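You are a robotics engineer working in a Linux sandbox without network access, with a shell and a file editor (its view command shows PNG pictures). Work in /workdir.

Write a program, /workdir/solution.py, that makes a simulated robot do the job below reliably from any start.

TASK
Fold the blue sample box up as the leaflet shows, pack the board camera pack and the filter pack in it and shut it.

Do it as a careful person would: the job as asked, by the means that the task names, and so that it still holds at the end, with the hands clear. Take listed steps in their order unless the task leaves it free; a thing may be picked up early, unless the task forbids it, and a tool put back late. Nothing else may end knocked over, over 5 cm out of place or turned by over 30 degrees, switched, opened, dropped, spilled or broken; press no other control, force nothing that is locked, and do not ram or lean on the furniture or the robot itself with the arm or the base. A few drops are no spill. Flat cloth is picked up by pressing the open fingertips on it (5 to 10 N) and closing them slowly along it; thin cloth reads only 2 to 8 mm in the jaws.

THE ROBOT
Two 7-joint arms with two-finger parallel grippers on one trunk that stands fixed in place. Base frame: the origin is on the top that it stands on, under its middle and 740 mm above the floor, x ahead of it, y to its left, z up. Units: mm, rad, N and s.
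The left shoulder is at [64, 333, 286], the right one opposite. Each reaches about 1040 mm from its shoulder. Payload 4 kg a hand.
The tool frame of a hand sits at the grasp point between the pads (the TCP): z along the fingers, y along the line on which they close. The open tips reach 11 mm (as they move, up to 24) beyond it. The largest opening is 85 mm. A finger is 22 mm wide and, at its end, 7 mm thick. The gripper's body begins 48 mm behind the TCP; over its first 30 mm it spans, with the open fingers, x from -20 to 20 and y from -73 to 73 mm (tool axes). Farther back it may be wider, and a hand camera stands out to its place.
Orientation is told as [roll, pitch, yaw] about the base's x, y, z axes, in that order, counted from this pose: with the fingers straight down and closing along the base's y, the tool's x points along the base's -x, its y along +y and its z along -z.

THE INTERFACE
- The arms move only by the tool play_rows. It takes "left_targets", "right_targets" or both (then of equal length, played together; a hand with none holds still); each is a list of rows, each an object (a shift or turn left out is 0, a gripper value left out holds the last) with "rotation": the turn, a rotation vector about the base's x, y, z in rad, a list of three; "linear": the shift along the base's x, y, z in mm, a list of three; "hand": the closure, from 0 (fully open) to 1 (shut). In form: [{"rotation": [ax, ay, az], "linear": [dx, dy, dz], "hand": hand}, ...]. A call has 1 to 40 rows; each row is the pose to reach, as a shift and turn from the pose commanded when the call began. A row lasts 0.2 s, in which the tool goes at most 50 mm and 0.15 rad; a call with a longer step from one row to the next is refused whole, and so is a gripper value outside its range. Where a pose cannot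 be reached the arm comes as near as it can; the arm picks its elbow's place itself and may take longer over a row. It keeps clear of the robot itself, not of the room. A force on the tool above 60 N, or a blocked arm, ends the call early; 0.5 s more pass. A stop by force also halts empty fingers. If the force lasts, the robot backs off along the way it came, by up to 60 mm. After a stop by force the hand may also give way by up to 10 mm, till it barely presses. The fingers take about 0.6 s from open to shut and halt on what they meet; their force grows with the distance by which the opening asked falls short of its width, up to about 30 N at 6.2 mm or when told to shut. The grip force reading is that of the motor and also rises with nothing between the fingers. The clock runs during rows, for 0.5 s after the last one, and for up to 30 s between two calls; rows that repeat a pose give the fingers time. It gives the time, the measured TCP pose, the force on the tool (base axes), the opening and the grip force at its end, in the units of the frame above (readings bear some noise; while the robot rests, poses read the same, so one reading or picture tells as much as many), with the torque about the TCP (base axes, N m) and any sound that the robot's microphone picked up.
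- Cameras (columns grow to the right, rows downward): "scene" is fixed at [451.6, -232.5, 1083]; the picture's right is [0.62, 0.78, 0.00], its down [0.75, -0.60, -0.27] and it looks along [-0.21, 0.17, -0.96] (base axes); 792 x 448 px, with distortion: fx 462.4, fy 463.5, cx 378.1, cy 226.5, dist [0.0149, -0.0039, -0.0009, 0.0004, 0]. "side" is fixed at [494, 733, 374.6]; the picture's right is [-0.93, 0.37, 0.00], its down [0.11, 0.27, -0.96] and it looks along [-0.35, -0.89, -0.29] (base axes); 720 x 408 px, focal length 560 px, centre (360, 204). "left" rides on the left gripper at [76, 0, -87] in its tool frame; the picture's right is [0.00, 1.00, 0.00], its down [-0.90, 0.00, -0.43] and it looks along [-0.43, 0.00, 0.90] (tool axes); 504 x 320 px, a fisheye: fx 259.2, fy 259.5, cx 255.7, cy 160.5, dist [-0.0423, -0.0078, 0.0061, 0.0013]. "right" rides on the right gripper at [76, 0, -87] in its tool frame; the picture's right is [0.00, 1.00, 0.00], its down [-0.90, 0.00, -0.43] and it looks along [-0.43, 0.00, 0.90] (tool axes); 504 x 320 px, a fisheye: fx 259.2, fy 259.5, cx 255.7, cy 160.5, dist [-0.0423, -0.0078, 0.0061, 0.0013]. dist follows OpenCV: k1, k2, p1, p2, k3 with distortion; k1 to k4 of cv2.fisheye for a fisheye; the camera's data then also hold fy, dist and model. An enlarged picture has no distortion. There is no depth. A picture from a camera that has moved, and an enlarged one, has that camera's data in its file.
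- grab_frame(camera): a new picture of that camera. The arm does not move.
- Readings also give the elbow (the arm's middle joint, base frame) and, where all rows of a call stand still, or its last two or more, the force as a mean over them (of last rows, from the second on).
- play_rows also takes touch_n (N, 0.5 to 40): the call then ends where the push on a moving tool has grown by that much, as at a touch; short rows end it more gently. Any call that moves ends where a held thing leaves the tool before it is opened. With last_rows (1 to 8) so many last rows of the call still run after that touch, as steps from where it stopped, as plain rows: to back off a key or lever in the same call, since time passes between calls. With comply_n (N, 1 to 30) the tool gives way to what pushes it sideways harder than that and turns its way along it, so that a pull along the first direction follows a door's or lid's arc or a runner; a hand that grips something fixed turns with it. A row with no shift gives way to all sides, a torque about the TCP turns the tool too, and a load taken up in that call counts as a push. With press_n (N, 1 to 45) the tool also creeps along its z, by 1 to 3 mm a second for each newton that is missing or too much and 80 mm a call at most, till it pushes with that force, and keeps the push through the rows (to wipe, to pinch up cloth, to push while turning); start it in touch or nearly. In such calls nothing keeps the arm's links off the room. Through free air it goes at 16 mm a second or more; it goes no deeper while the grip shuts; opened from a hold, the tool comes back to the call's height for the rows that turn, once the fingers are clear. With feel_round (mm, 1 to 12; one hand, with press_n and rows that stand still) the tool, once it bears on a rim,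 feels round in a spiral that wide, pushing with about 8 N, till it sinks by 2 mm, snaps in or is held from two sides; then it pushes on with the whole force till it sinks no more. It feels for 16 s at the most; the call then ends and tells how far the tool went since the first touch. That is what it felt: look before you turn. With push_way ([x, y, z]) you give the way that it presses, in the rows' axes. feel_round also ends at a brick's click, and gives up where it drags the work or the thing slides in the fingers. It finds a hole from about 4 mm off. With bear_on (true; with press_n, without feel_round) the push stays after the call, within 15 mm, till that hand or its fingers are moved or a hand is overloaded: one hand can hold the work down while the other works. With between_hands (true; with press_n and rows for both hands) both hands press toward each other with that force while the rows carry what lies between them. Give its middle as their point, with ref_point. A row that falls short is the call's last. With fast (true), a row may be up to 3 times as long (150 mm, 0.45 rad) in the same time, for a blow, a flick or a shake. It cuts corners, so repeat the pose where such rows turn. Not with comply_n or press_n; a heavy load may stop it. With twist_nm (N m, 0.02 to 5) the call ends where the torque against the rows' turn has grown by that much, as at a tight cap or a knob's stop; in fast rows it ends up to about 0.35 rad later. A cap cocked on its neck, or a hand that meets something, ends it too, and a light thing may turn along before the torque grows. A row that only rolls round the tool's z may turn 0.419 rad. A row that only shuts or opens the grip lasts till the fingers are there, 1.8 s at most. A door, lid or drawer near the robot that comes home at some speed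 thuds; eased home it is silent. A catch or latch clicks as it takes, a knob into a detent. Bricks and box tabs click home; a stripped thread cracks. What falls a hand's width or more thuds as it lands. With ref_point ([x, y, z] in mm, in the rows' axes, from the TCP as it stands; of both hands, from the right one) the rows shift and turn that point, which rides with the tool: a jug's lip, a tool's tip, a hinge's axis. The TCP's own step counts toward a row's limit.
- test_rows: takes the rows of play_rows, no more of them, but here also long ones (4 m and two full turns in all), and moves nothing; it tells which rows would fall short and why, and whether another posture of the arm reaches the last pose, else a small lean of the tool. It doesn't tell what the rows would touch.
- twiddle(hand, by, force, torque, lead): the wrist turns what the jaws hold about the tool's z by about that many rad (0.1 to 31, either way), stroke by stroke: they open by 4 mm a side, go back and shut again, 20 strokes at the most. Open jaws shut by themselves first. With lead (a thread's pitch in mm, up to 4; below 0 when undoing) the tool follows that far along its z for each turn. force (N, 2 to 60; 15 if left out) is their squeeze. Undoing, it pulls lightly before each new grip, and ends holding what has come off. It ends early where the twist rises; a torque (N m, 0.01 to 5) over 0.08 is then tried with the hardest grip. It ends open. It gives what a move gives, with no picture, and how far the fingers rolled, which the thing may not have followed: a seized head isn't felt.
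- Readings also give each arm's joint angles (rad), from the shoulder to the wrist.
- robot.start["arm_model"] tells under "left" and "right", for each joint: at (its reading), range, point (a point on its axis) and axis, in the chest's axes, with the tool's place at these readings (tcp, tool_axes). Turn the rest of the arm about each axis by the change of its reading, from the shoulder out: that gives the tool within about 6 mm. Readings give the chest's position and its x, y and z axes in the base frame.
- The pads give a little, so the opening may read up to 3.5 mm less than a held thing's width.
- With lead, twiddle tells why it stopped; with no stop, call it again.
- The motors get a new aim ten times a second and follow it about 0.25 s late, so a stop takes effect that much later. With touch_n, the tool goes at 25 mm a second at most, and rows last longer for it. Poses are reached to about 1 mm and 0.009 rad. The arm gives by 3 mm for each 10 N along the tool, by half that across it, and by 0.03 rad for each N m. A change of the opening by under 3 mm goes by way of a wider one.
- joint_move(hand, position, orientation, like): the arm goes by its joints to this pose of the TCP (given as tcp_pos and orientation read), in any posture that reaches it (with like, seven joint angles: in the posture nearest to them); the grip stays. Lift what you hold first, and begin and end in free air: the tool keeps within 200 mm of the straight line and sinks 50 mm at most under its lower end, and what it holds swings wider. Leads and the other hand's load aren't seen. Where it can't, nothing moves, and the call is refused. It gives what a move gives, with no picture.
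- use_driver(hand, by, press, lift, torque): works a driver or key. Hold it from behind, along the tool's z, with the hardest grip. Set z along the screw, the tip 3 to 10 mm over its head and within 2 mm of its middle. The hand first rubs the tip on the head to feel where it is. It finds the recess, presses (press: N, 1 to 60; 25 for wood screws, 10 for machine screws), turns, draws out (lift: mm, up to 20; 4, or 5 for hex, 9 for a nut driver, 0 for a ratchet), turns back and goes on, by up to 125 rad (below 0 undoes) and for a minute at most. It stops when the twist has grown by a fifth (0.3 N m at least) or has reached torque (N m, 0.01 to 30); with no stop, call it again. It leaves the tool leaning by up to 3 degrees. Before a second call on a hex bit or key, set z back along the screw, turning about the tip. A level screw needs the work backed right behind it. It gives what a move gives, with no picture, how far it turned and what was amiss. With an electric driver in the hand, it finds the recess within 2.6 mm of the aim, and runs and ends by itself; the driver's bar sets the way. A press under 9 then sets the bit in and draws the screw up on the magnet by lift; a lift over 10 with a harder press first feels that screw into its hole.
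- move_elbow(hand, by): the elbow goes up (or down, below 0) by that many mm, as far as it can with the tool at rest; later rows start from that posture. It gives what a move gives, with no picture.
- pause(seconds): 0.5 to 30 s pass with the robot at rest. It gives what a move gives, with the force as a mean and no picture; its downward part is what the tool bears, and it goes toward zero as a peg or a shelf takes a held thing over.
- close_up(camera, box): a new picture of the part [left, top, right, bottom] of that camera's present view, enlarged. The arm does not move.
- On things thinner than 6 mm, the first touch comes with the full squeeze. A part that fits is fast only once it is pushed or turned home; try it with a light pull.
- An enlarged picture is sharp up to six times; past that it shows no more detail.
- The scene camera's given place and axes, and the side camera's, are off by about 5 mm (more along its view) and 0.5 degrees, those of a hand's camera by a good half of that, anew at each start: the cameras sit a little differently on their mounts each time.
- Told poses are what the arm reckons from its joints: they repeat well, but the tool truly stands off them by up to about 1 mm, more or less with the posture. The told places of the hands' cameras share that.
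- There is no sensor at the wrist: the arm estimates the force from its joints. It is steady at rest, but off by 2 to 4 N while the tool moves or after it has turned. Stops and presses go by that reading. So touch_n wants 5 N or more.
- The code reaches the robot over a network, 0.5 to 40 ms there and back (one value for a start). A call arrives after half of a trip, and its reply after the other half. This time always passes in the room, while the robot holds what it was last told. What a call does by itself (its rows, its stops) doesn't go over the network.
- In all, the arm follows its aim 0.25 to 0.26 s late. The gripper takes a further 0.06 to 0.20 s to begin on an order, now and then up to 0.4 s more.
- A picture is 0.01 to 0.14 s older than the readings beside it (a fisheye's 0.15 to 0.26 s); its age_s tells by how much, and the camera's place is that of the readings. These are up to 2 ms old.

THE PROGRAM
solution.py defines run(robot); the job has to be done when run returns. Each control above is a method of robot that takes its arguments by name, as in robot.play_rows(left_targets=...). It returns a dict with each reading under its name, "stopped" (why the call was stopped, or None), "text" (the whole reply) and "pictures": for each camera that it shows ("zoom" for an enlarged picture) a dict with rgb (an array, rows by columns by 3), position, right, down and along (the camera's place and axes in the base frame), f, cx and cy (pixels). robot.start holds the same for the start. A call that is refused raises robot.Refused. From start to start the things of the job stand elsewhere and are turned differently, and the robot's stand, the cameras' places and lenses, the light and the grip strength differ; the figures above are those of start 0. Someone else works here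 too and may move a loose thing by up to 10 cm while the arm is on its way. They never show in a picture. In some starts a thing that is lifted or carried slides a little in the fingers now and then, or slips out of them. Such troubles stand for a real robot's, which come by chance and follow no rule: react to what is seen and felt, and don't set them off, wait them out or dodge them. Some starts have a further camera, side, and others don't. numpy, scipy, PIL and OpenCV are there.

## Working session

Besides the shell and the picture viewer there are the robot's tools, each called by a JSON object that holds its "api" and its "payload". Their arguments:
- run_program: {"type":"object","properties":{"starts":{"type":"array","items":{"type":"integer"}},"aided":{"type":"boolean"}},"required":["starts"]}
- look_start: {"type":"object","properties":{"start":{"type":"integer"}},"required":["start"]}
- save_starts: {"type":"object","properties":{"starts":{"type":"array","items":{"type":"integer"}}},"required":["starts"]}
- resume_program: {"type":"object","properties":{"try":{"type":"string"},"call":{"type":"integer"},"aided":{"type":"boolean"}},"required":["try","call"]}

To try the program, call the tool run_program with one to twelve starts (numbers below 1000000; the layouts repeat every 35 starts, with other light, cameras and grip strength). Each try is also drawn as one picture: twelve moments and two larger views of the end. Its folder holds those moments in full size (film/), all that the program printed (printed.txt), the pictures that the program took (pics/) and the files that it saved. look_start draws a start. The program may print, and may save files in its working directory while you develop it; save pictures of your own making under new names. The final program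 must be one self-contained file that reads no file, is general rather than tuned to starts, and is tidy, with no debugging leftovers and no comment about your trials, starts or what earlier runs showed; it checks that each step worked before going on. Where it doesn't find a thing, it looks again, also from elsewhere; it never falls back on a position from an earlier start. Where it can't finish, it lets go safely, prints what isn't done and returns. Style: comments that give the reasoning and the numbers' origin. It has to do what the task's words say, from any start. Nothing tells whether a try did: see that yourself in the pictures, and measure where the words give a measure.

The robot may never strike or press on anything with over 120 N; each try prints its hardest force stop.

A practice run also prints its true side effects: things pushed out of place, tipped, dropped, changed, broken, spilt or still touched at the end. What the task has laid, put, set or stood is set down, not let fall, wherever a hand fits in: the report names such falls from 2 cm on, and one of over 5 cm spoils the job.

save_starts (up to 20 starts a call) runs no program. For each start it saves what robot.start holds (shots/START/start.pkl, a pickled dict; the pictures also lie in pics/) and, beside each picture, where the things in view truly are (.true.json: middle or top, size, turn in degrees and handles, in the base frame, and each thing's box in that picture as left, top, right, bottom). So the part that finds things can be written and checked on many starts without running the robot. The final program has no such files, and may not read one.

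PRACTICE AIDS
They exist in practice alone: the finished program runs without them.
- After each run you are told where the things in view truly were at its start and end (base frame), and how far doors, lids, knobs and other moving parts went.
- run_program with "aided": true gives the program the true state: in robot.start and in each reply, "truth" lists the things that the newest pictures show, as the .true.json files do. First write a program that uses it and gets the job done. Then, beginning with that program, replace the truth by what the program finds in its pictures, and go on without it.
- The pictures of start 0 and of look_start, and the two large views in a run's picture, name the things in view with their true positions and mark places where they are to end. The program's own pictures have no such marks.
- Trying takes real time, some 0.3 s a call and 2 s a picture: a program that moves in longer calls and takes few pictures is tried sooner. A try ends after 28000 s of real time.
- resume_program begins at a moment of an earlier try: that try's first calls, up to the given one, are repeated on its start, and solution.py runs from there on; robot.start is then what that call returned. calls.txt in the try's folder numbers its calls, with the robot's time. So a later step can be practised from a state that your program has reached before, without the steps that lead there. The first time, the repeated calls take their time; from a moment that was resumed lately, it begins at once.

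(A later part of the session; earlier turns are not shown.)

```bash
cd /workdir/dev; grep -n "spot\|Setback\|pack" ../runs/056_start3/printed.txt | cut -c1-200 | head -40; ls ../runs/056_start3/pics | tail -n 80 | tr '\n' ' '
```

```text
3:  [10] spot board  True (253 -406 -130) ('(253 -407 10)', -130.0)
4:  [10] spot filter True (291 234 -64) ('(290 231 9)', -64.0)
6:  [14] spot filter True (292 230 -64) ('(290 231 9)', -64.0)
7:  [27] spot filter True (244 375 1) ('(243 372 9)', 1.0)
43:[231] == pack_inb real1226 t=493 box(249 -1 2)90,0 F=90 rfe=90 lfe=90 rbe=89 lbe=89 ro=90 rt=89 ri=92 lo=90 lt=93 li=86 lw=1
45:  [236] spot board  True (255 -408 -129) ('(253 -407 10)', -130.0)
46:  [240] spot board  True (254 -408 -129) ('(253 -407 10)', -130.0)
48:  [252] spot board  True (245 -32 -179) ('(244 -32 13)', -179.0)
49:  packed True (-30.9 4.0) 90
51:  [262] spot board  False  ('(244 -56 13)', 179.0)
52:  [267] spot board  False  ('(244 -56 13)', 179.0)
53:Setback: the board camera pack is not in the box
54:  [268] at ['pack_in:1709', 'settle:1693'] t=548 L(320 151 245) F(0 -0 -2) o85 R(360 -420 245) F(1 1 -0) o85 box(249 -1 2)90,0 F=90 B=85 rfe=90 rbe=89 ro=90 rt=88 ri=92 lt=93 rw=1 lw=1
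56:  [273] spot board  False  ('(244 -56 13)', 179.0)
57:  [277] spot board  False  ('(244 -56 13)', 179.0)
58:  [278] spot board  False  ('(244 -56 13)', 179.0)
59:  [283] spot board  False  ('(244 -56 13)', 179.0)
60:  [287] spot board  False  ('(244 -56 13)', 179.0)
61:  [291] spot board  False  ('(244 -56 13)', 179.0)
62:  [295] spot board  False  ('(244 -56 13)', 179.0)
63:Setback: the board camera pack is not to be seen
64:  [295] at ['pack_in:1707', 'seek:1037'] t=586 L(300 331 270) F(-0 -1 -2) o85 R(300 -329 270) F(0 1 -1) o85 box(249 -1 2)90,0 rfe=90 lfe=90 rbe=89 lbe=89 ro=90 rt=88 ri=92 lo=90 lt=93 li=86 rw=1 lw
66:  [301] spot board  False  ('(244 -56 13)', 179.0)
67:  [305] spot board  False  ('(244 -56 13)', 179.0)
68:  [306] spot board  False  ('(244 -56 13)', 179.0)
69:  [310] spot board  False  ('(244 -56 13)', 179.0)
70:  [314] spot board  False  ('(244 -56 13)', 179.0)
71:  [318] spot board  False  ('(244 -56 13)', 179.0)
72:  [322] spot board  False  ('(244 -56 13)', 179.0)
73:Setback: the board camera pack is not to be seen
74:  [322] at ['pack_in:1707', 'seek:1037'] t=630 L(300 329 270) F(0 0 -2) o85 R(300 -329 270) F(-1 -0 -1) o85 box(249 -1 2)90,0 rfe=90 lfe=90 rbe=89 lbe=89 ro=90 rt=88 ri=92 lo=90 lt=93 li=86 rw=1 lw
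76:  [329] spot board  False  ('(244 -56 13)', 179.0)
77:  [334] spot board  False  ('(244 -56 13)', 179.0)
78:  [335] spot board  False  ('(244 -56 13)', 179.0)
79:  [341] spot board  False  ('(244 -56 13)', 179.0)
80:  [345] spot board  False  ('(244 -56 13)', 179.0)
81:  [349] spot board  False  ('(244 -56 13)', 179.0)
82:  [353] spot board  False  ('(244 -56 13)', 179.0)
83:Setback: the board camera pack is not to be seen
84:  [353] at ['pack_in:1707', 'seek:1037'] t=673 L(301 330 270) F(-1 0 -3) o85 R(300 -331 270) F(1 -0 0) o85 box(249 -1 2)90,0 rfe=90 lfe=90 rbe=89 lbe=89 ro=90 rt=88 ri=92 lo=90 lt=93 li=86 rw=1 lw=
354_scene.json 354_scene.png 356_left.json 356_left.png 357_right.json 357_right.png 358_scene.json 358_scene.png 360_left.json 360_left.png 361_right.json 361_right.png 362_scene.json 362_scene.png 368_left.json 368_left.png 369_right.json 369_right.png 373_left.json 373_left.png 374_scene.json 374_scene.png 379_scene.json 379_scene.png 380_left.json 380_left.png 381_right.json 381_right.png 383_left.json 383_left.png 384_right.json 384_right.png 385_scene.json 385_scene.png 387_left.json 387_left.png 388_right.json 388_right.png 389_scene.json 389_scene.png 391_left.json 391_left.png 392_right.json 392_right.png 393_scene.json 393_scene.png 399_left.json 399_left.png 400_right.json 400_right.png 404_left.json 404_left.png 405_scene.json 405_scene.png 409_scene.json 409_scene.png 410_left.json 410_left.png 411_right.json 411_right.png 413_left.json 413_left.png 414_right.json 414_right.png 415_scene.json 415_scene.png 417_left.json 417_left.png 418_right.json 418_right.png 419_scene.json 419_scene.png 421_left.json 421_left.png 422_right.json 422_right.png 423_scene.json 423_scene.png 427_scene.json 427_scene.png 
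```

```bash
cd /workdir/dev; cat src/3_arms.py
```

```text
# ------------------------------------------------------------------ the arms

SIDE = {"left": 1, "right": -1}
SHOULDER = {"left": vec(60, 330, 286), "right": vec(60, -330, 286)}
WRIST = 309.5                           # from the wrist's centre to the TCP
OPEN = 85


def tool(camera_toward, lean_x=0, lean_y=0):
    """Axes of a hand that points down, its wrist leaning toward +x and +y."""
    z = -unit([tan(lean_x), tan(lean_y), 1])
    x = rot(Z, camera_toward) @ X
    x = unit(x - z * (x @ z))
    return np.stack([x, np.cross(z, x), z], 1)


def side_tool(side, camera_toward, lean_out=0, lean_y=0):
    """The same for either side of the box: 0 has the camera outward, -90 to the front."""
    return tool(camera_toward if side > 0 else 180 - camera_toward, side * lean_out, lean_y)


def tip_length(opening):
    """The fingertips swing on 57 mm links: 11 past the TCP when open, 24 when shut."""
    return np.sqrt(57.15 ** 2 - (opening / 2 - 6) ** 2) - 32.83


def closure(opening):
    return float(np.clip(1 - opening / 85.3, 0, 1))


def at_tips(tips, axes, opening):
    """A waypoint (TCP, axes, opening) from the point midway between the fingertips."""
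    return np.asarray(tips, float) - axes[:, 2] * tip_length(opening), axes, opening


def backed(waypoint, distance):
    """The waypoint drawn back along the fingers."""
    return waypoint[0] - distance * waypoint[1][:, 2], *waypoint[1:]


def shifted(waypoint, shift):
    return waypoint[0] + shift, *waypoint[1:]


def turned(waypoint, pivot, turn):
    return pivot + turn @ (waypoint[0] - pivot), turn @ waypoint[1], *waypoint[2:]


def tilt_and_spin(hand, position, axes):
    """A tilt vector and a spin about the vertical (rad) that give these axes.

    The last joint's stop lies where the camera points at the arm's own shoulder,
    so the spin is counted from the opposite way.  The folding poses come close to
    that stop from the arm's outer side, so the count runs 20 degrees farther there.
    """
    normal = np.cross(-Z, axes[:, 2])
    size = np.linalg.norm(normal)
    tilt = normal * np.arctan2(size, -axes[2, 2]) / max(size, 1e-12)
    upright = Rotation.from_rotvec(-tilt).as_matrix() @ axes
    outward = heading(position - WRIST * axes[:, 2] - SHOULDER[hand]) + 20 * SIDE[hand]
    return np.r_[tilt, np.radians(outward + wrap(heading(upright[:, 0]) - outward))]


def between(hand, start, end):
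    """How tilt and spin change from one waypoint to the next, keeping off the joint's stop."""
    change = tilt_and_spin(hand, *end[:2]) - tilt_and_spin(hand, *start[:2])
    short = np.radians(wrap(np.degrees(change[3])))
    if abs(short) < .8:
        change[3] = short
    return change


# Balls round a hand, in its tool frame: fingers, links, palm, camera, its bracket, wrist.
HAND_BALLS = np.array([(0, 35, 0, 18), (0, -35, 0, 18), (0, 42, -60, 28), (0, -42, -60, 28),
                       (0, 0, -110, 40), (76, 0, -95, 30), (-52, 0, -112, 26), (40, 0, -168, 45),
                       (0, 0, -190, 47), (0, 0, -250, 47), (0, 0, -310, 50)], float)
# Posts of the robot itself: the mast's foot, the mast, the two arm bases.
POSTS = [(vec(0, 0, 0), vec(0, 0, 70), 68), (vec(0, 0, 100), vec(-60, 0, 600), 30),
         (vec(60, 330, 0), vec(60, 330, 290), 52), (vec(60, -330, 0), vec(60, -330, 290), 52)]
# A leaflet that stands ahead leans back at 36 degrees from about this far out.
LEAFLET_FOOT = 340


def room(hand, waypoint, leaflet_ahead=False):
    """By how much a pose keeps clear of the robot and of the elbow's limit."""
    position, axes = waypoint[:2]
    wrist = position - WRIST * axes[:, 2]
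    balls = position + HAND_BALLS[:, :3] @ axes.T
    # With the elbow fully bent the wrist is 243 from the shoulder.  Far across the
    # middle, the hand would meet the other arm.
    gaps = [np.linalg.norm(wrist - SHOULDER[hand]) - 250, SIDE[hand] * wrist[1] + 260]
    for foot, head, radius in POSTS:
        share = np.clip((balls - foot) @ (head - foot) / np.sum((head - foot) ** 2), 0, 1)
        distance = np.linalg.norm(balls - foot - share[:, None] * (head - foot), axis=1)
        gaps.append((distance - HAND_BALLS[:, 3]).min() - radius)
    # The arm itself passes over the line from the shoulder to the wrist, and the mast is at -45.
    arm, mast = (wrist - SHOULDER[hand])[:2], vec(-45, 0) - SHOULDER[hand][:2]
    gaps.append(np.linalg.norm(mast - np.clip(mast @ arm / (arm @ arm), 0, 1) * arm) - 80)
    if leaflet_ahead:
        depth = (LEAFLET_FOOT - balls[:, 0]) * cos(36) + balls[:, 2] * sin(36)
        gaps.append((depth - HAND_BALLS[:, 3]).min())
    spin = np.degrees(tilt_and_spin(hand, position, axes)[3])
    gaps.append(168 - abs(wrap(spin - heading(wrist - SHOULDER[hand]))))
    return min(gaps)


class Arms:
    """Moves by waypoints (TCP, axes, opening) in the base frame."""

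    LEVEL = np.diag([-1., 1, -1])       # the axes at which the orientation reads zero

    def __init__(self, robot):
        self.robot, self.readings = robot, dict(robot.start)
        self.aim = {hand: self.pose(hand) for hand in SHOULDER}
        self.holds = {}                 # hand: least opening while it still has its thing
        self.pressing = set()
        self.clicks = 0

    def pose(self, hand):
        axes = Rotation.from_euler("xyz", self.readings[hand + "_orientation"]).as_matrix()
        return np.array(self.readings[hand + "_tcp_pos"], float), axes @ self.LEVEL

    def opening(self, hand):
        return self.readings[hand + "_opening"]

    def force(self, hand):
        return np.array(self.readings[hand + "_ft_force"], float)

    def joints(self, hand):
        return np.degrees(self.readings[hand + "_joint angles"])

    def is_swung_round(self, hand):
        """Whether the upper arm has tipped backward or the elbow hangs down."""
        return self.joints(hand)[1] < 0 or abs(self.joints(hand)[2]) > 100

    def take(self, reply):
        self.readings.update(reply)
        self.clicks += sum(line.count("click") for line in reply["text"].splitlines()
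                           if line.startswith("heard"))
        return reply

    def wait(self, seconds):
        self.take(self.robot.pause(seconds=seconds))
        self.check_holds()

    def reset_posture(self, hand, waypoint):
        """By the joints to a pose ahead of the shoulder, with the elbow up."""
        orientation = Rotation.from_matrix(waypoint[1] @ self.LEVEL).as_euler("xyz")
        try:
            self.take(self.robot.joint_move(hand=hand, position=waypoint[0].tolist(),
                                            orientation=orientation.tolist(),
                                            like=[-.2, .2, 0, 1.8, 0, 1.3, .2]))
        except self.robot.Refused:
            pass                        # it goes on in the posture that it has
        self.aim[hand] = self.pose(hand)

    def raise_elbow(self, hand):
        try:
            self.take(self.robot.move_elbow(hand=hand, by=200))
        except self.robot.Refused:
            pass                        # it is as high as it gets
        self.aim[hand] = self.pose(hand)

    def check_holds(self):
        for hand, least in list(self.holds.items()):
            if self.opening(hand) < least:
                del self.holds[hand]
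                raise Trouble(f"the {hand} hand lost its hold")

    def here(self, hand):
        """The waypoint from which the hand's next rows are counted."""
        if hand in self.pressing:
            self.aim[hand] = self.pose(hand)
        return *self.aim[hand][:2], None

    def rows(self, ways, speed):
        """Cut equally long lists of waypoints into rows of 0.2 s."""
        rows, last = {hand: [] for hand in ways}, {hand: self.here(hand) for hand in ways}
        for ends in zip(*ways.values()):
            ends = dict(zip(ways, ends))
            changes = {hand: between(hand, last[hand], ends[hand]) for hand in ways}
            count = int(np.ceil(max(1, *(
                max(np.linalg.norm(ends[hand][0] - last[hand][0]) / (.2 * speed),
                    np.linalg.norm(changes[hand]) / .135) - 1e-6 for hand in ways))))
            for hand, end in ends.items():
                start = tilt_and_spin(hand, *last[hand][:2])
                for share in np.arange(1, count + 1) / count:
                    state = start + share * changes[hand]
                    axes = Rotation.from_rotvec(state[:3]).as_matrix() @ tool(np.degrees(state[3]))
                    rows[hand].append((last[hand][0] + share * (end[0] - last[hand][0]), axes, end[2]))
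            last = ends
        return rows

    def play(self, rows, options):
        targets = {}
        for hand, own in rows.items():
            position, axes = self.aim[hand][:2]
            targets[hand + "_targets"] = [
                {"linear": (row[0] - position).tolist(), "rotation": rotvec(row[1] @ axes.T).tolist(),
                 **({} if row[2] is None else {"hand": closure(row[2])})} for row in own]
        reply = self.take(self.robot.play_rows(**targets, **options))
        if "press_n" in options:
            self.pressing |= set(rows)
        for hand in SHOULDER:
            if reply["stopped"] or hand + " hand out of reach" in reply["text"] or (
                    hand in rows and "press_n" in options):
                self.aim[hand] = self.pose(hand)
            elif hand in rows:
                self.aim[hand] = rows[hand][-1]
        return reply

    def ease(self, hand):
        """End a press.  The arm gives 0.3 for each N, so its true aim lay that much deeper."""
        lifted = shifted(self.here(hand), (5 + .35 * np.linalg.norm(self.force(hand))) * Z)
        self.play({hand: [lifted] * 2}, {})
        self.pressing.remove(hand)
        self.aim[hand] = self.pose(hand)

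    def move_both(self, ways, speed=200, **options):
        """Play the waypoints.  Returns whether a touch ended them."""
        if "press_n" not in options:
            for hand in self.pressing & set(ways):
                self.ease(hand)
        rows, restarts = self.rows(ways, speed), 0
        first = next(iter(rows))
        while rows[first]:
            part = {hand: own[:40] for hand, own in rows.items()}
            reply = self.play(part, options)
            self.check_holds()
            if not reply["stopped"]:
                rows = {hand: own[40:] for hand, own in rows.items()}
            elif "as much as was asked" in reply["text"]:
                return True
            elif "left the tool" in reply["text"] and restarts < 4:
                # Card that only leant on a finger ends a call this way too: go on from there.
                restarts += 1
                done = int(reply["text"].split("stopped in row")[1].split()[0])
                rest = {hand: own[max(0, done - 1):] or own[-1:] for hand, own in rows.items()}
                rows = self.rows(rest, 240)
            else:
                raise Trouble(f"a move was stopped: {reply['stopped']}")
        for hand, way in ways.items():
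            if "press_n" not in options and np.linalg.norm(self.aim[hand][0] - way[-1][0]) > 12:
                raise OutOfReach(f"the {hand} hand cannot reach its place")
        return False

    def move(self, hand, *waypoints, **options):
        return self.move_both({hand: waypoints}, **options)

    def shift(self, hand, shift, **options):
        return self.move(hand, shifted(self.here(hand), shift), **options)

    def set_jaws(self, hand, opening):
        self.holds.pop(hand, None)
        self.move(hand, (*self.here(hand)[:2], opening))

    def grasp(self, hand, least, most, what):
        self.set_jaws(hand, 0)
        if not least <= self.opening(hand) <= most:
            raise Trouble(f"the {hand} hand did not get hold of {what}")
        self.holds[hand] = least

    def touch(self, hand, way, what):
        """The force of a moving arm reads up to 4 off, so 6 is the lightest sure touch."""
        if not self.shift(hand, way, touch_n=6):
            raise Trouble(f"the {hand} hand did not feel {what}")

    def reach_in(self, hand, grip, what):
        """The last way to a grip, by feel: the thing may have been moved since it was seen."""
        if self.move(hand, grip, touch_n=10) and np.linalg.norm(self.here(hand)[0] - grip[0]) > 5:
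            raise Trouble(f"a finger of the {hand} hand ran into {what}")

    def press(self, hand, force, way=-Z):
        """Bear down from a touch and stay so while the other hand works."""
        self.move(hand, *[self.here(hand)] * 7, press_n=force, bear_on=True,
                  push_way=unit(way).tolist())
```

```bash
cd /workdir/dev; sed -n 1,300p src/4_job.py
```

```text
# ------------------------------------------------------------------- the job

def behind(crease, flat, angle, length, overlap, axes):
    """Shut fingertips that hold a flap at this angle from behind.

    flat is the way from the crease in which the flap lay.  The finger meets the
    flap's edge overlap above its tip or, past upright, its face that far from the edge.
    """
    along = flat * cos(angle) + Z * sin(angle)
    outward = flat * sin(angle) - Z * cos(angle)
    corner = axes[:, :2] @ (np.sign(np.round(flat @ axes[:, :2], 3)) * (11, 7))
    half = flat * (corner @ flat) + Z * corner[2]
    up = -axes[:, 2]
    contact = length * along - overlap * up if up @ outward < 0 else (length - overlap) * along
    return crease + HALF_CARD * outward + half + contact


def finger_offset(normal, axes):
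    """From a flap's middle plane to the middle of the shut fingertips that lean on it."""
    return HALF_CARD + 11 * abs(normal @ axes[:, 0]) + 7 * abs(normal @ axes[:, 1])


def interpolate(table, key):
    return [np.interp(key, table[:, 0], column) for column in table.T[1:]]


# How a shut hand pushes ears and wings round their upright creases while its links and
# camera keep clear of the walls and the lid.  Columns: flap's angle, distance from
# the crease, height of the tips, camera toward, lean outward, lean toward the lid.
EAR_PUSH = {1: np.array([(-16, 48, 30, 0, 30, -35), (20, 46, 28, 0, 28, -33),
                         (60, 40, 20, -30, 20, -27), (100, 36, 15, -60, 12, -22),
                         (160, 36, 15, -90, 8, -22)], float),
            -1: np.array([(-16, 38, 28, 0, 0, -8), (40, 38, 28, -30, 0, -6),
                          (100, 36, 28, -70, 3, -5), (160, 36, 28, -90, 5, -5)], float)}
WING_PUSH = np.array([(20, 44, 54, 0, 14, -3), (50, 42, 50, 0, 24, -12), (90, 38, 40, 0, 28, -22),
                      (120, 34, 34, -20, 20, -28), (170, 34, 34, -30, 12, -28)], float)

EARS = {1: "back ear", -1: "front ear"}
BACK_CREASE = vec(0, HALF_DEPTH, HALF_CARD)
FRONT_CREASE = vec(0, -HALF_DEPTH, HALF_CARD)


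def tuck_crease(rise, back=91):
    """The tuck's crease when the lid rises from the back wall at this angle (0 is shut)."""
    return BACK_CREASE + rot(X, back - 90) @ vec(0, 0, WALL) + LID * vec(0, -cos(rise), sin(rise))


def astride(rise, tuck, lean, opening, depth=None):
    """Fingertips with the back one on the lid and the front one on the tuck, and their axes."""
    to_lid = 90 - rise - lean
    to_tuck = 180 - tuck - to_lid
    leaning = rot(X, lean)
    corner = tuck_crease(rise) + rot(X, (to_lid - to_tuck) / 2) @ leaning @ Z * (
        HALF_CARD / sin((to_lid + to_tuck) / 2))
    depth = depth or opening / (tan(to_lid) + tan(to_tuck))
    return corner + leaning @ vec(0, depth * tan(to_lid) - opening / 2, -depth), leaning @ tool(180)


# The flat blank rubs on the table evenly: its centre of friction and radius of gyration.
FRICTION_CENTRE, GYRATION = vec(0, 55, 0), 135
FLAT_PLACE = Place(210, 0, 90)          # where both hands reach the front wall
WALL_PLACE = Place(230, 0, 90)          # a finger fits between the front wall and a leaflet ahead
WORK_PLACE = Place(250, 0, 90)          # the upright lid clears the mast, the floor the table's edge
LOW = 14                                # packs are carried this high, so that a slip does no harm


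def waiting_pose(hand, x, y):
    """Leaning out keeps the upper arm off the vertical, where the shoulder would swing round."""
    return vec(x, SIDE[hand] * y, 245), tool(0, 10), OPEN


class Job:
    def __init__(self, robot):
        self.robot, self.arms = robot, Arms(robot)
        self.mounts = {camera: np.zeros(6) for camera in ("scene", "left", "right")}
        self.packs = the_packs()
        self.box = None
        self.folds = {}                 # the panels' expected angles; only 0 and 90 are certain
        self.clicks_before = {}         # side: the clicks heard before that wall was begun
        self.walls_held = {}            # hand: the normal of the wall that it took last
        self.side_taken = 0             # the side of the box in which a pack lies
        self.leaflet_ahead = False
        self.table = None               # the stretch of x that is sure to be table
        self.failed_seats = []          # (hand, position) where a hand could not touch down
        self.retries = 0                # of the step in hand

    # ---- small moves

    def on_box(self, tips, axes, opening=0):
        """A waypoint from fingertips and axes in the box frame."""
        return at_tips(self.box.world(tips), self.box.axes @ axes, opening)

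    def rest(self, *hands):
        self.wait_at({hand: waiting_pose(hand, 360, 420) for hand in hands})

    def hover(self, *hands):
        """Ahead of the upright lid, with the whole tray in the camera's view."""
        self.wait_at({hand: waiting_pose(hand, 320, 150) for hand in hands})

    def wait_at(self, poses):
        """Go to these poses, and take the chance to bring the elbows back up.

        An elbow drifts from move to move till a joint meets its stop.  When it is up,
        the third joint reads zero.
        """
        arms = self.arms
        ways = {hand: [pose] for hand, pose in poses.items()
                if np.linalg.norm(arms.here(hand)[0] - pose[0]) > 3}
        if ways:
            arms.move_both(ways, speed=240)
        for hand, pose in poses.items():
            if arms.is_swung_round(hand):
                arms.move(hand, waiting_pose(hand, 400, 420), speed=240)
                arms.reset_posture(hand, waiting_pose(hand, 400, 420))
                arms.move(hand, pose, speed=240)
            elif abs(arms.joints(hand)[2]) > 30:
                arms.raise_elbow(hand)

    def let_go(self, hand, opening=None, distance=90):
        """Open and draw back along the fingers, if the hand is down at the work."""
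        arms = self.arms
        if arms.here(hand)[0][2] > 230:
            return
        if hand not in arms.pressing:
            arms.set_jaws(hand, opening or min(OPEN, arms.opening(hand) + 25))
        else:
            arms.ease(hand)
        arms.move(hand, backed(arms.here(hand), distance))

    def withdraw(self, hand):
        """Set down or let go of whatever the hand has, and go up and away."""
        arms = self.arms
        if arms.holds.pop(hand, 0) > 40:                # a pack
            arms.shift(hand, (25 - arms.here(hand)[0][2]) * Z, touch_n=10)
        self.let_go(hand)
        position, axes, _ = arms.here(hand)
        if position[2] < 230:           # the upright lid ends 221 over the table
            arms.move(hand, (vec(*position[:2], 250), axes, None))
        self.rest(hand)

    def back_off(self):
        for hand in sorted(SHOULDER, key=lambda hand: hand in self.arms.holds):
            for _ in range(2):
                try:
                    self.withdraw(hand)
                    break
                except (Trouble, self.robot.Refused) as trouble:
                    print("While backing off,", trouble)
                    if self.arms.here(hand)[0][2] > 200:    # in free air the joints find a way
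                        self.arms.reset_posture(hand, waiting_pose(hand, 400, 420))

    def grasp_wall(self, hand, normal):
        """Single card reads 3 in the jaws, a rolled side wall 9 to 10."""
        least, most = (7, 13) if normal[0] else (1.5, 6)
        self.arms.grasp(hand, least, most, "a wall of the box")
        self.walls_held[hand] = normal

    def pin(self, hand, tips, axes, force, *before):
        """Hold the card down with shut fingertips."""
        self.arms.move(hand, *before, self.on_box(vec(*tips) + 8 * Z, axes))
        self.arms.touch(hand, -18 * Z, "the card")
        self.arms.press(hand, force)

    def carry(self, hand, goal, speed=100):
        """Slide the box, which this hand holds by a wall, to another place."""
        start, held = self.box, self.arms.here(hand)
        turn = wrap(goal.yaw - start.yaw)
        way = [shifted(turned(held, start.middle, rot(Z, share * turn)),
                       share * (goal.middle - start.middle))
               for share in np.linspace(0, 1, 2 + int(abs(turn) / 10))[1:]]
        self.arms.move(hand, *way, speed=speed)
        self.box = goal

    def hold(self, side, place, grasp):
        """Have this side's hand hold the box at a place.  Returns the other hand's view of it."""
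        arms, hand, other = self.arms, HAND[side], HAND[-side]
        if hand not in arms.holds:
            if not arms.holds and not arms.pressing:
                self.measure(*SHOULDER)
            self.hover(hand)
            grasp()
        self.let_go(other)
        self.carry(hand, place)
        return self.measure(other)[0]

    # ---- looking

    def look(self, *cameras):
        time.sleep(.3)                  # a hand camera's picture is up to 0.26 s old
        return [View(camera, self.arms.take(self.robot.grab_frame(camera=camera))["pictures"][camera],
                     self.mounts[camera]) for camera in cameras]

    def locate(self, views, calibrate=False):
        """Find the box in these views: close to where it should be and, if it is loose, farther off."""
        walls = [normal for hand, normal in self.walls_held.items() if hand in self.arms.holds]
        known = (self.box, walls[0]) if walls else None
        # The flat blank shows many more edges than the folded box, and so do its false fits.
        enough, fits = 10 if self.folds else 50, []
        for span, turn_span in ((15, 5), (120, 30)):
            guess = search_box(views, self.folds, self.box, span, 0 if walls else turn_span)
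            fits.append(fit_box(views, self.folds, guess, known, calibrate))
            if fits[-1][1] > (enough if self.arms.holds or self.arms.pressing else 130):
                break
        place, firmness, mounts = max(fits, key=lambda fit: fit[1])
        if firmness > enough:
            self.box = place
            self.mounts.update(mounts)
        return firmness > enough

    def measure(self, *hands):
        """Measure the box's place from these free hands, and from elsewhere if need be."""
        expected = self.box
        self.hover(*hands)
        views = self.look(*hands)
        if not self.locate(views):
            hand, side = hands[0], SIDE[hands[0]]
            self.arms.move(hand, (vec(320, side * 230, 260), tool(side * 50, 5, side * 12), OPEN))
            views += self.look(hand, "scene")
            self.hover(hand)
            # A hand that holds the box hides much of it, but also knows where it has put it.
            if not self.locate(views) and not self.arms.holds:
                raise Trouble("the box is not to be seen")
        if (self.arms.holds or self.arms.pressing) and not self.box.near(expected, 10, 4):
            raise Trouble("the box has shifted under the hand that holds it")
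        return views

    def fold_seen(self, view, name):
        return fold_angle(view, self.box, self.folds, name)

    def check_folds(self, hand, least, what, *names):
        """A picture tells a fold to about 8 degrees."""
        view = self.measure(hand)[0]
        if any(self.fold_seen(view, name) < least for name in names):
            raise Trouble(f"{what} sprang back too far")

    def take_posture(self):
        """Up from wherever the hands stand, then to a posture with the elbows up."""
        arms = self.arms
        arms.move_both({hand: [(vec(*arms.here(hand)[0][:2], 370), arms.here(hand)[1], OPEN)]
                        for hand in SHOULDER})
        for hand in sorted(SHOULDER, key=lambda hand: -abs(arms.here(hand)[0][1])):
            arms.reset_posture(hand, shifted(waiting_pose(hand, 400, 420), 100 * Z))
        self.rest(*SHOULDER)

    def survey(self):
        """Find the blank and the packs, and fit the cameras' mounts on the blank's outline."""
        self.take_posture()
        views = self.look("scene", "left", "right")
        self.hover(*SHOULDER)
        views += self.look("left", "right")
        for chosen in (views[:1], views):
            self.box = search_box(chosen, {}, Place(170, 0, 0), 280, 180)
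            if self.locate(views, calibrate=True):
                break
        else:
            raise Trouble("the blank is not to be seen")
        # The leaflet stands beyond the blank's lid.
        self.leaflet_ahead = self.box.yaw < 0
        # The table bears the mast's foot and the blank, and the folding needs it out to 320.
        reach = self.box.world(OUTLINE)[:, 0]
        self.table = min(reach.min(), -60), max(reach.max() - 15, 320)
        for pack in self.packs:
            self.seek(pack, views)

    def calibrate(self):
        """Two views from each hand, a quarter turn apart, tell its camera's mount from the box's place."""
        arms = self.arms
        arms.move_both({hand: [(vec(280, side * 170, 210), tool(side * 90, 10), OPEN)]
                        for side, hand in HAND.items()})
        views = self.look("left", "right")
        arms.move_both({hand: [(vec(280, side * 110, 180), tool(0, 5), OPEN)]
                        for side, hand in HAND.items()})
        views += self.look("left", "right")
        if not self.locate(views, calibrate=True):
            raise Trouble("the blank is not to be seen")

    def spot(self, pack, views, z=0, xs=(-120, 480), ys=(-760, 760)):
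        """Whether the pack shows in these views; other things match its print by under 0.78."""
        found = [find_pack(view, pack, z + pack.height, xs, ys) for view in views]
        place, match = max(found, key=lambda item: item[1])
        if match > .82:
            pack.place = place
        return match > .82

    def seek(self, pack, views=()):
        """Look for the pack in these views, then from one place after another."""
        if views and self.spot(pack, views):
            return
        self.rest(*SHOULDER)
        if self.spot(pack, self.look("scene", "left", "right")):
            return
        for position, toward, lean in (((240, 170, 270), 0, 10), ((260, 540, 270), 0, 10),
                                       ((300, 330, 270), -60, 0)):
            self.arms.move_both({hand: [(vec(*position) * vec(1, side, 1), tool(side * toward, lean), OPEN)]
                                 for side, hand in HAND.items()})
            if self.spot(pack, self.look("left", "right", "scene")):
                self.rest(*SHOULDER)
                return
        raise Trouble(f"the {pack.name} is not to be seen")
```

```bash
cd /workdir/dev; sed -n 301,570p src/4_job.py
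```

```text
    # ---- the packs

    def pack_grip(self, pack, place, quarter, lean, z=0):
        """The grip on a pack, the wrist leaning along its long (quarter 0, 2) or short side."""
        axes = rot(Z, place.yaw + 90 * quarter) @ tool(0, lean)
        width = pack.length if quarter % 2 else pack.WIDTH
        # The lower corner of the fingertips stays 5 over the ground, the pads' middle on the pack's.
        tips = place.middle + (z + 5 + 11 * sin(lean)) * Z + axes[:, 2] * vec(6, 6, 0)
        return at_tips(tips, axes, width)[0], axes, min(OPEN, width + 30)

    def carrying_way(self, hand, pack, goal, quarter, lean):
        """Low over the table, first out from between the robot's posts, then across."""
        start = pack.place
        corner = vec(max(start.middle[0], goal.middle[0]), start.middle[1], 0)
        grips = [self.pack_grip(pack, place, quarter, lean) for place in (start, goal)]
        turn = np.degrees(between(hand, *grips)[3])
        turn += wrap(goal.yaw - start.yaw - turn)
        way = []
        for share in np.linspace(0, 1, 13):
            middle = [np.interp(share, (0, .5, 1), values)
                      for values in zip(start.middle, corner, goal.middle)]
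            place = Place(*middle[:2], start.yaw + share * turn)
            way.append((*self.pack_grip(pack, place, quarter, lean, LOW)[:2], None))
        return way

    def plan_pick(self, pack, goals, grips, least=5):
        """The hand, grip and goal with most room on the way, or None if none has the least."""
        plans = []
        for hand in SHOULDER:
            for quarter, lean in grips:
                if (hand, quarter, lean) in pack.out_of_reach:
                    continue
                grip = self.pack_grip(pack, pack.place, quarter, lean)
                for rank, middle in enumerate(goals):
                    # It ends with its long side along x.
                    for toward in ((90, -90) if quarter % 2 else (0,)):
                        goal = Place(*middle, toward - 90 * quarter)
                        way = self.carrying_way(hand, pack, goal, quarter, lean)
                        gap = min(room(hand, waypoint, self.leaflet_ahead)
                                  for waypoint in [grip, backed(grip, 110)] + way)
                        if gap > least:
                            score = min(gap, 30) - lean / 2 - 10 * rank - 5 * (quarter % 2)
                            plans.append((score, hand, quarter, lean, goal))
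        return max(plans, key=lambda plan: plan[0])[1:] if plans else None

    def pick(self, hand, pack, quarter, lean):
        """Look at the pack from just above, and take it if it still lies there."""
        arms, planned, what = self.arms, pack.place, "the " + pack.name
        above = backed(self.pack_grip(pack, planned, quarter, lean), 110)
        self.rest(HAND[-SIDE[hand]])
        try:
            arms.move(hand, (vec(max(above[0][0], 240), above[0][1], 240), *above[1:]), above)
            x, y = planned.middle[:2]
            seen = self.spot(pack, self.look(hand), 0, (x - 130, x + 130), (y - 130, y + 130))
            if not seen or not pack.place.near(planned, 25, 15):
                raise Trouble(f"{what} has been moved")
            grip = self.pack_grip(pack, pack.place, quarter, lean)
            arms.move(hand, backed(grip, 35))
            arms.reach_in(hand, grip, what)
        except OutOfReach:
            pack.out_of_reach.append((hand, quarter, lean))
            raise
        width = pack.length if quarter % 2 else pack.WIDTH
        arms.grasp(hand, width - 6, width + 3, what)
        pack.out_of_reach = []

    def in_the_way(self, pack):
        """Whether it lies where the blank, its flaps or the hands will pass."""
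        x, y = pack.place.middle[:2]
        near_blank = np.linalg.norm(self.box.world(OUTLINE) - pack.place.middle, axis=1).min() < 45
        return near_blank or abs(y) < (355 if x > 130 else 290)

    def free_spots(self, pack):
        """Places beside the work, clear of the blank and of the other pack, nearest first."""
        things = [self.box.world(OUTLINE)] + [other.place.middle[None] for other in self.packs
                                              if other is not pack and other.place]
        gaps = [50, 100]
        spots = [(x, side * y) for side in (1, -1) for x, y in ((245, 372), (170, 400), (245, 470))
                 if y < 420 or side * pack.place.middle[1] > 420 or side * self.box.middle[1] > 100]
        spots = [spot for spot in spots
                 if all(np.linalg.norm(thing[:, :2] - spot, axis=1).min() > gap
                        for thing, gap in zip(things, gaps))]
        spots.sort(key=lambda spot: np.linalg.norm(pack.place.middle[:2] - spot) + 150 * (spot[0] < 200))
        # If only the far hand can take it, that hand brings it to where the near one can.
        return spots[:3] + [(270, np.sign(pack.place.middle[1]) * 235)]

    def put_aside(self, pack):
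        """Set a pack down beside the work, turned so that it can be taken for the box."""
        arms = self.arms
        grips = [(quarter, lean) for quarter in range(4) for lean in (10, 20, 30, 40)]
        # The balls round the hand are generous, so in a corner a tight plan is worth a try.
        plan = (self.plan_pick(pack, self.free_spots(pack), grips)
                or self.plan_pick(pack, self.free_spots(pack), grips, -15))
        if plan is None:
            raise Trouble(f"no hand reaches the {pack.name}")
        hand, quarter, lean, goal = plan
        self.rest(hand)
        self.pick(hand, pack, quarter, lean)
        arms.move(hand, *self.carrying_way(hand, pack, goal, quarter, lean), speed=150)
        arms.shift(hand, -(LOW + 1) * Z, touch_n=10)
        arms.set_jaws(hand, min(OPEN, arms.opening(hand) + 25))
        self.withdraw(hand)
        self.seek(pack)

    def clear_table(self):
        for pack in self.packs:
            if self.retries:
                self.seek(pack)
            for _ in range(3):
                if self.in_the_way(pack):
                    self.put_aside(pack)
            if self.in_the_way(pack):
                raise Trouble(f"the {pack.name} still lies in the way")

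    # ---- bringing the flat blank between the arms

    def plan_drag(self, shift):
        """Where two open fingertips can press on one panel and go most of this way."""
        plans = []
        seats = [(0, 0, 90, 0), (0, 167, 90, 0), (0, 85, 90, 5), (0, 247, 90, 10), (0, -80, 90, 15)]
        seats += [(side * x, 0, 0, 10) for side in (1, -1) for x in (119, 185)]
        for x, y, across, cost in seats:
            for hand in SHOULDER:
                for toward in (across, across + 180):
                    for lean in (0, 15, 30):
                        # The finger's corner that bears on the card is to be on the seat.
                        axes = rot(Z, toward) @ tool(0, lean)
                        tips = vec(x, y, 3) - (11 * axes[:, 0] if lean else 0)
                        start = self.on_box(tips, axes, 70)
                        gaps = np.minimum.accumulate([
                            room(hand, shifted(start, share * shift), self.leaflet_ahead)
                            for share in np.linspace(0, 1, 11)])
                        steps = int((gaps > 8).sum()) - 1
                        if steps > 1 and all(self.can_enter(hand, shifted(start, share * shift))
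                                             for share in (0, steps / 10)):
                            score = 20 * steps + min(gaps[steps], 30) - cost - lean / 3
                            plans.append((score, hand, start, shift * steps / 10))
        if not plans:
            raise Trouble("no hand reaches the blank")
        return max(plans, key=lambda plan: plan[0])[1:]

    def entry(self, waypoint):
        """The way from the free room ahead of the robot down to 50 over a waypoint on the table."""
        above = shifted(waypoint, 50 * Z)
        outside = vec(np.clip(above[0][0], 220, 320), above[0][1], 200)
        return [shifted(above, share * (outside - above[0])) for share in np.linspace(1, 0, 5)]

    def can_enter(self, hand, waypoint):
        position, axes, opening = waypoint
        tips = [position + axes @ vec(0, way * opening / 2, tip_length(opening)) for way in (1, -1)]
        return (all(self.table[0] < tip[0] < self.table[1] for tip in tips)
                and all(room(hand, pose, self.leaflet_ahead) > 5 for pose in self.entry(waypoint))
                and all(np.linalg.norm(position - seat) > 40
                        for other, seat in self.failed_seats if other == hand))

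    def approach(self, hand, waypoint):
        self.rest(HAND[-SIDE[hand]])
        try:
            self.arms.move(hand, *self.entry(waypoint), shifted(waypoint, 8 * Z))
            self.arms.touch(hand, -18 * Z, "the table")
        except Trouble:
            self.failed_seats.append((hand, waypoint[0]))
            self.leave_table(hand)
            raise

    def drag(self, shift):
        """Card follows pressing fingertips by about five sixths of their way."""
        shift = shift * min(1, 170 / np.linalg.norm(shift))
        hand, start, stroke = self.plan_drag(shift * 1.2)
        arms, pressing = self.arms, {"press_n": 14, "push_way": [0, 0, -1]}
        self.approach(hand, start)
        arms.move(hand, *[arms.here(hand)] * 3, **pressing)
        arms.shift(hand, stroke, speed=60, **pressing)
        self.box = Place(*(self.box.middle + stroke / 1.2)[:2], self.box.yaw)
        self.leave_table(hand)

    def leave_table(self, hand):
        self.arms.move(hand, *self.entry(self.arms.here(hand))[::-1])

    def plan_turn(self, angle):
        """The push on an edge that turns the blank farthest toward this angle, or None.

        A push turns it about a point on the far side of its centre of friction,
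        at the squared radius of gyration over the push's lever.
        """
        edges = [(vec(side * 190, end * 49.5, 0), -end * Y) for side in (1, -1) for end in (1, -1)]
        edges += [(vec(side * x, y, 0), -side * X) for side in (1, -1)
                  for x, y in ((72.5, 242), (134.5, -80), (128.5, 177))]
        outline = self.box.world(OUTLINE)
        limit = max(LEAFLET_FOOT - 10, outline[:, 0].max() + 3) if self.leaflet_ahead else np.inf
        plans = []
        for point, inward in edges:
            lever = np.cross(point - FRICTION_CENTRE, inward)[2]
            if lever * angle < 0:
                continue
            pivot = self.box.world(FRICTION_CENTRE + np.cross(Z, inward) * GYRATION ** 2 / lever)
            for hand in SHOULDER:
                for quarter in range(4):
                    axes = tool(heading(inward) + 90 * quarter)
                    contact = self.on_box(point - inward * (7 if quarter % 2 else 11), axes)
                    way = [shifted(contact, -14 * self.box.axes @ inward)]
                    if not self.can_enter(hand, way[0]):
                        continue
                    for step in range(0, int(min(abs(angle), 70)) + 1, 5):
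                        turn = rot(Z, np.sign(angle) * step)
                        waypoint = turned(contact, pivot, turn)
                        centre = pivot + turn @ (self.box.world(FRICTION_CENTRE) - pivot)
                        swept = pivot + (outline - pivot) @ turn.T
                        if (room(hand, waypoint, self.leaflet_ahead) < 8
                                or not self.can_enter(hand, waypoint) or swept[:, 0].max() > limit
                                or centre[0] < 20 or abs(centre[1]) > 230
                                or any(np.linalg.norm(swept - pack.place.middle, axis=1).min() < 50
                                       for pack in self.packs if pack.place)):
                            break
                        way.append(waypoint)
                    turned_by = 5 * (len(way) - 2)
                    if turned_by >= 20:
                        turn = rot(Z, np.sign(angle) * turned_by)
                        after = Place(*(pivot + turn @ (self.box.middle - pivot))[:2],
                                      self.box.yaw + np.sign(angle) * turned_by)
                        plans.append((turned_by + abs(lever) / 20, hand, way, after))
        return max(plans, key=lambda plan: plan[0])[1:] if plans else None

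    def push(self, hand, way, after):
        """The card is 3 thick, so the fingertips have to stay on the table as they push."""
        self.approach(hand, way[0])
        lowered = self.arms.here(hand)[0] - way[0][0]
        self.arms.move(hand, *[shifted(waypoint, lowered * Z) for waypoint in way[1:]], speed=80,
                       press_n=6, push_way=[0, 0, -1])
        self.arms.shift(hand, unit(way[-2][0] - way[-1][0]) * 5 + 3 * Z)
        self.box = after
        self.leave_table(hand)

    def next_flat_move(self):
        """The next drag or push as (method, arguments), or None when the blank lies right."""
        angle = wrap(90 - self.box.yaw)
        # If the front wall would not come up, it is tried farther from the table's edge.
        shift = FLAT_PLACE.middle - 15 * min(self.retries, 2) * X - self.box.middle
        if self.leaflet_ahead:
            shift[0] = min(shift[0], LEAFLET_FOOT - 28 - self.box.world(OUTLINE)[:, 0].max())
        if abs(angle) < 21:
            return (self.drag, [shift]) if np.linalg.norm(shift) > 22 else None
        plan = self.plan_turn(angle)
        if plan:
            return self.push, plan
        # No push has room: bring it to where it can spin, 240 being its radius.
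        centre = self.box.world(FRICTION_CENTRE)
        if self.leaflet_ahead:
            shift = vec(LEAFLET_FOOT - 265, np.clip(centre[1], -60, 60), 0) - centre
        if np.linalg.norm(shift) < 20:
            shift = vec(0, -np.sign(centre[1]) * 100, 0)
        return self.drag, [shift]

    def square_up(self):
        """Drag and turn the flat blank till it lies between the arms, its lid toward the robot."""
        for _ in range(20):
            self.measure(*SHOULDER)
            move = self.next_flat_move()
            if move is None:
                self.calibrate()
                if self.next_flat_move() is None:
                    return
                continue
            move[0](*move[1])
        raise Trouble("the blank could not be brought between the arms")
```

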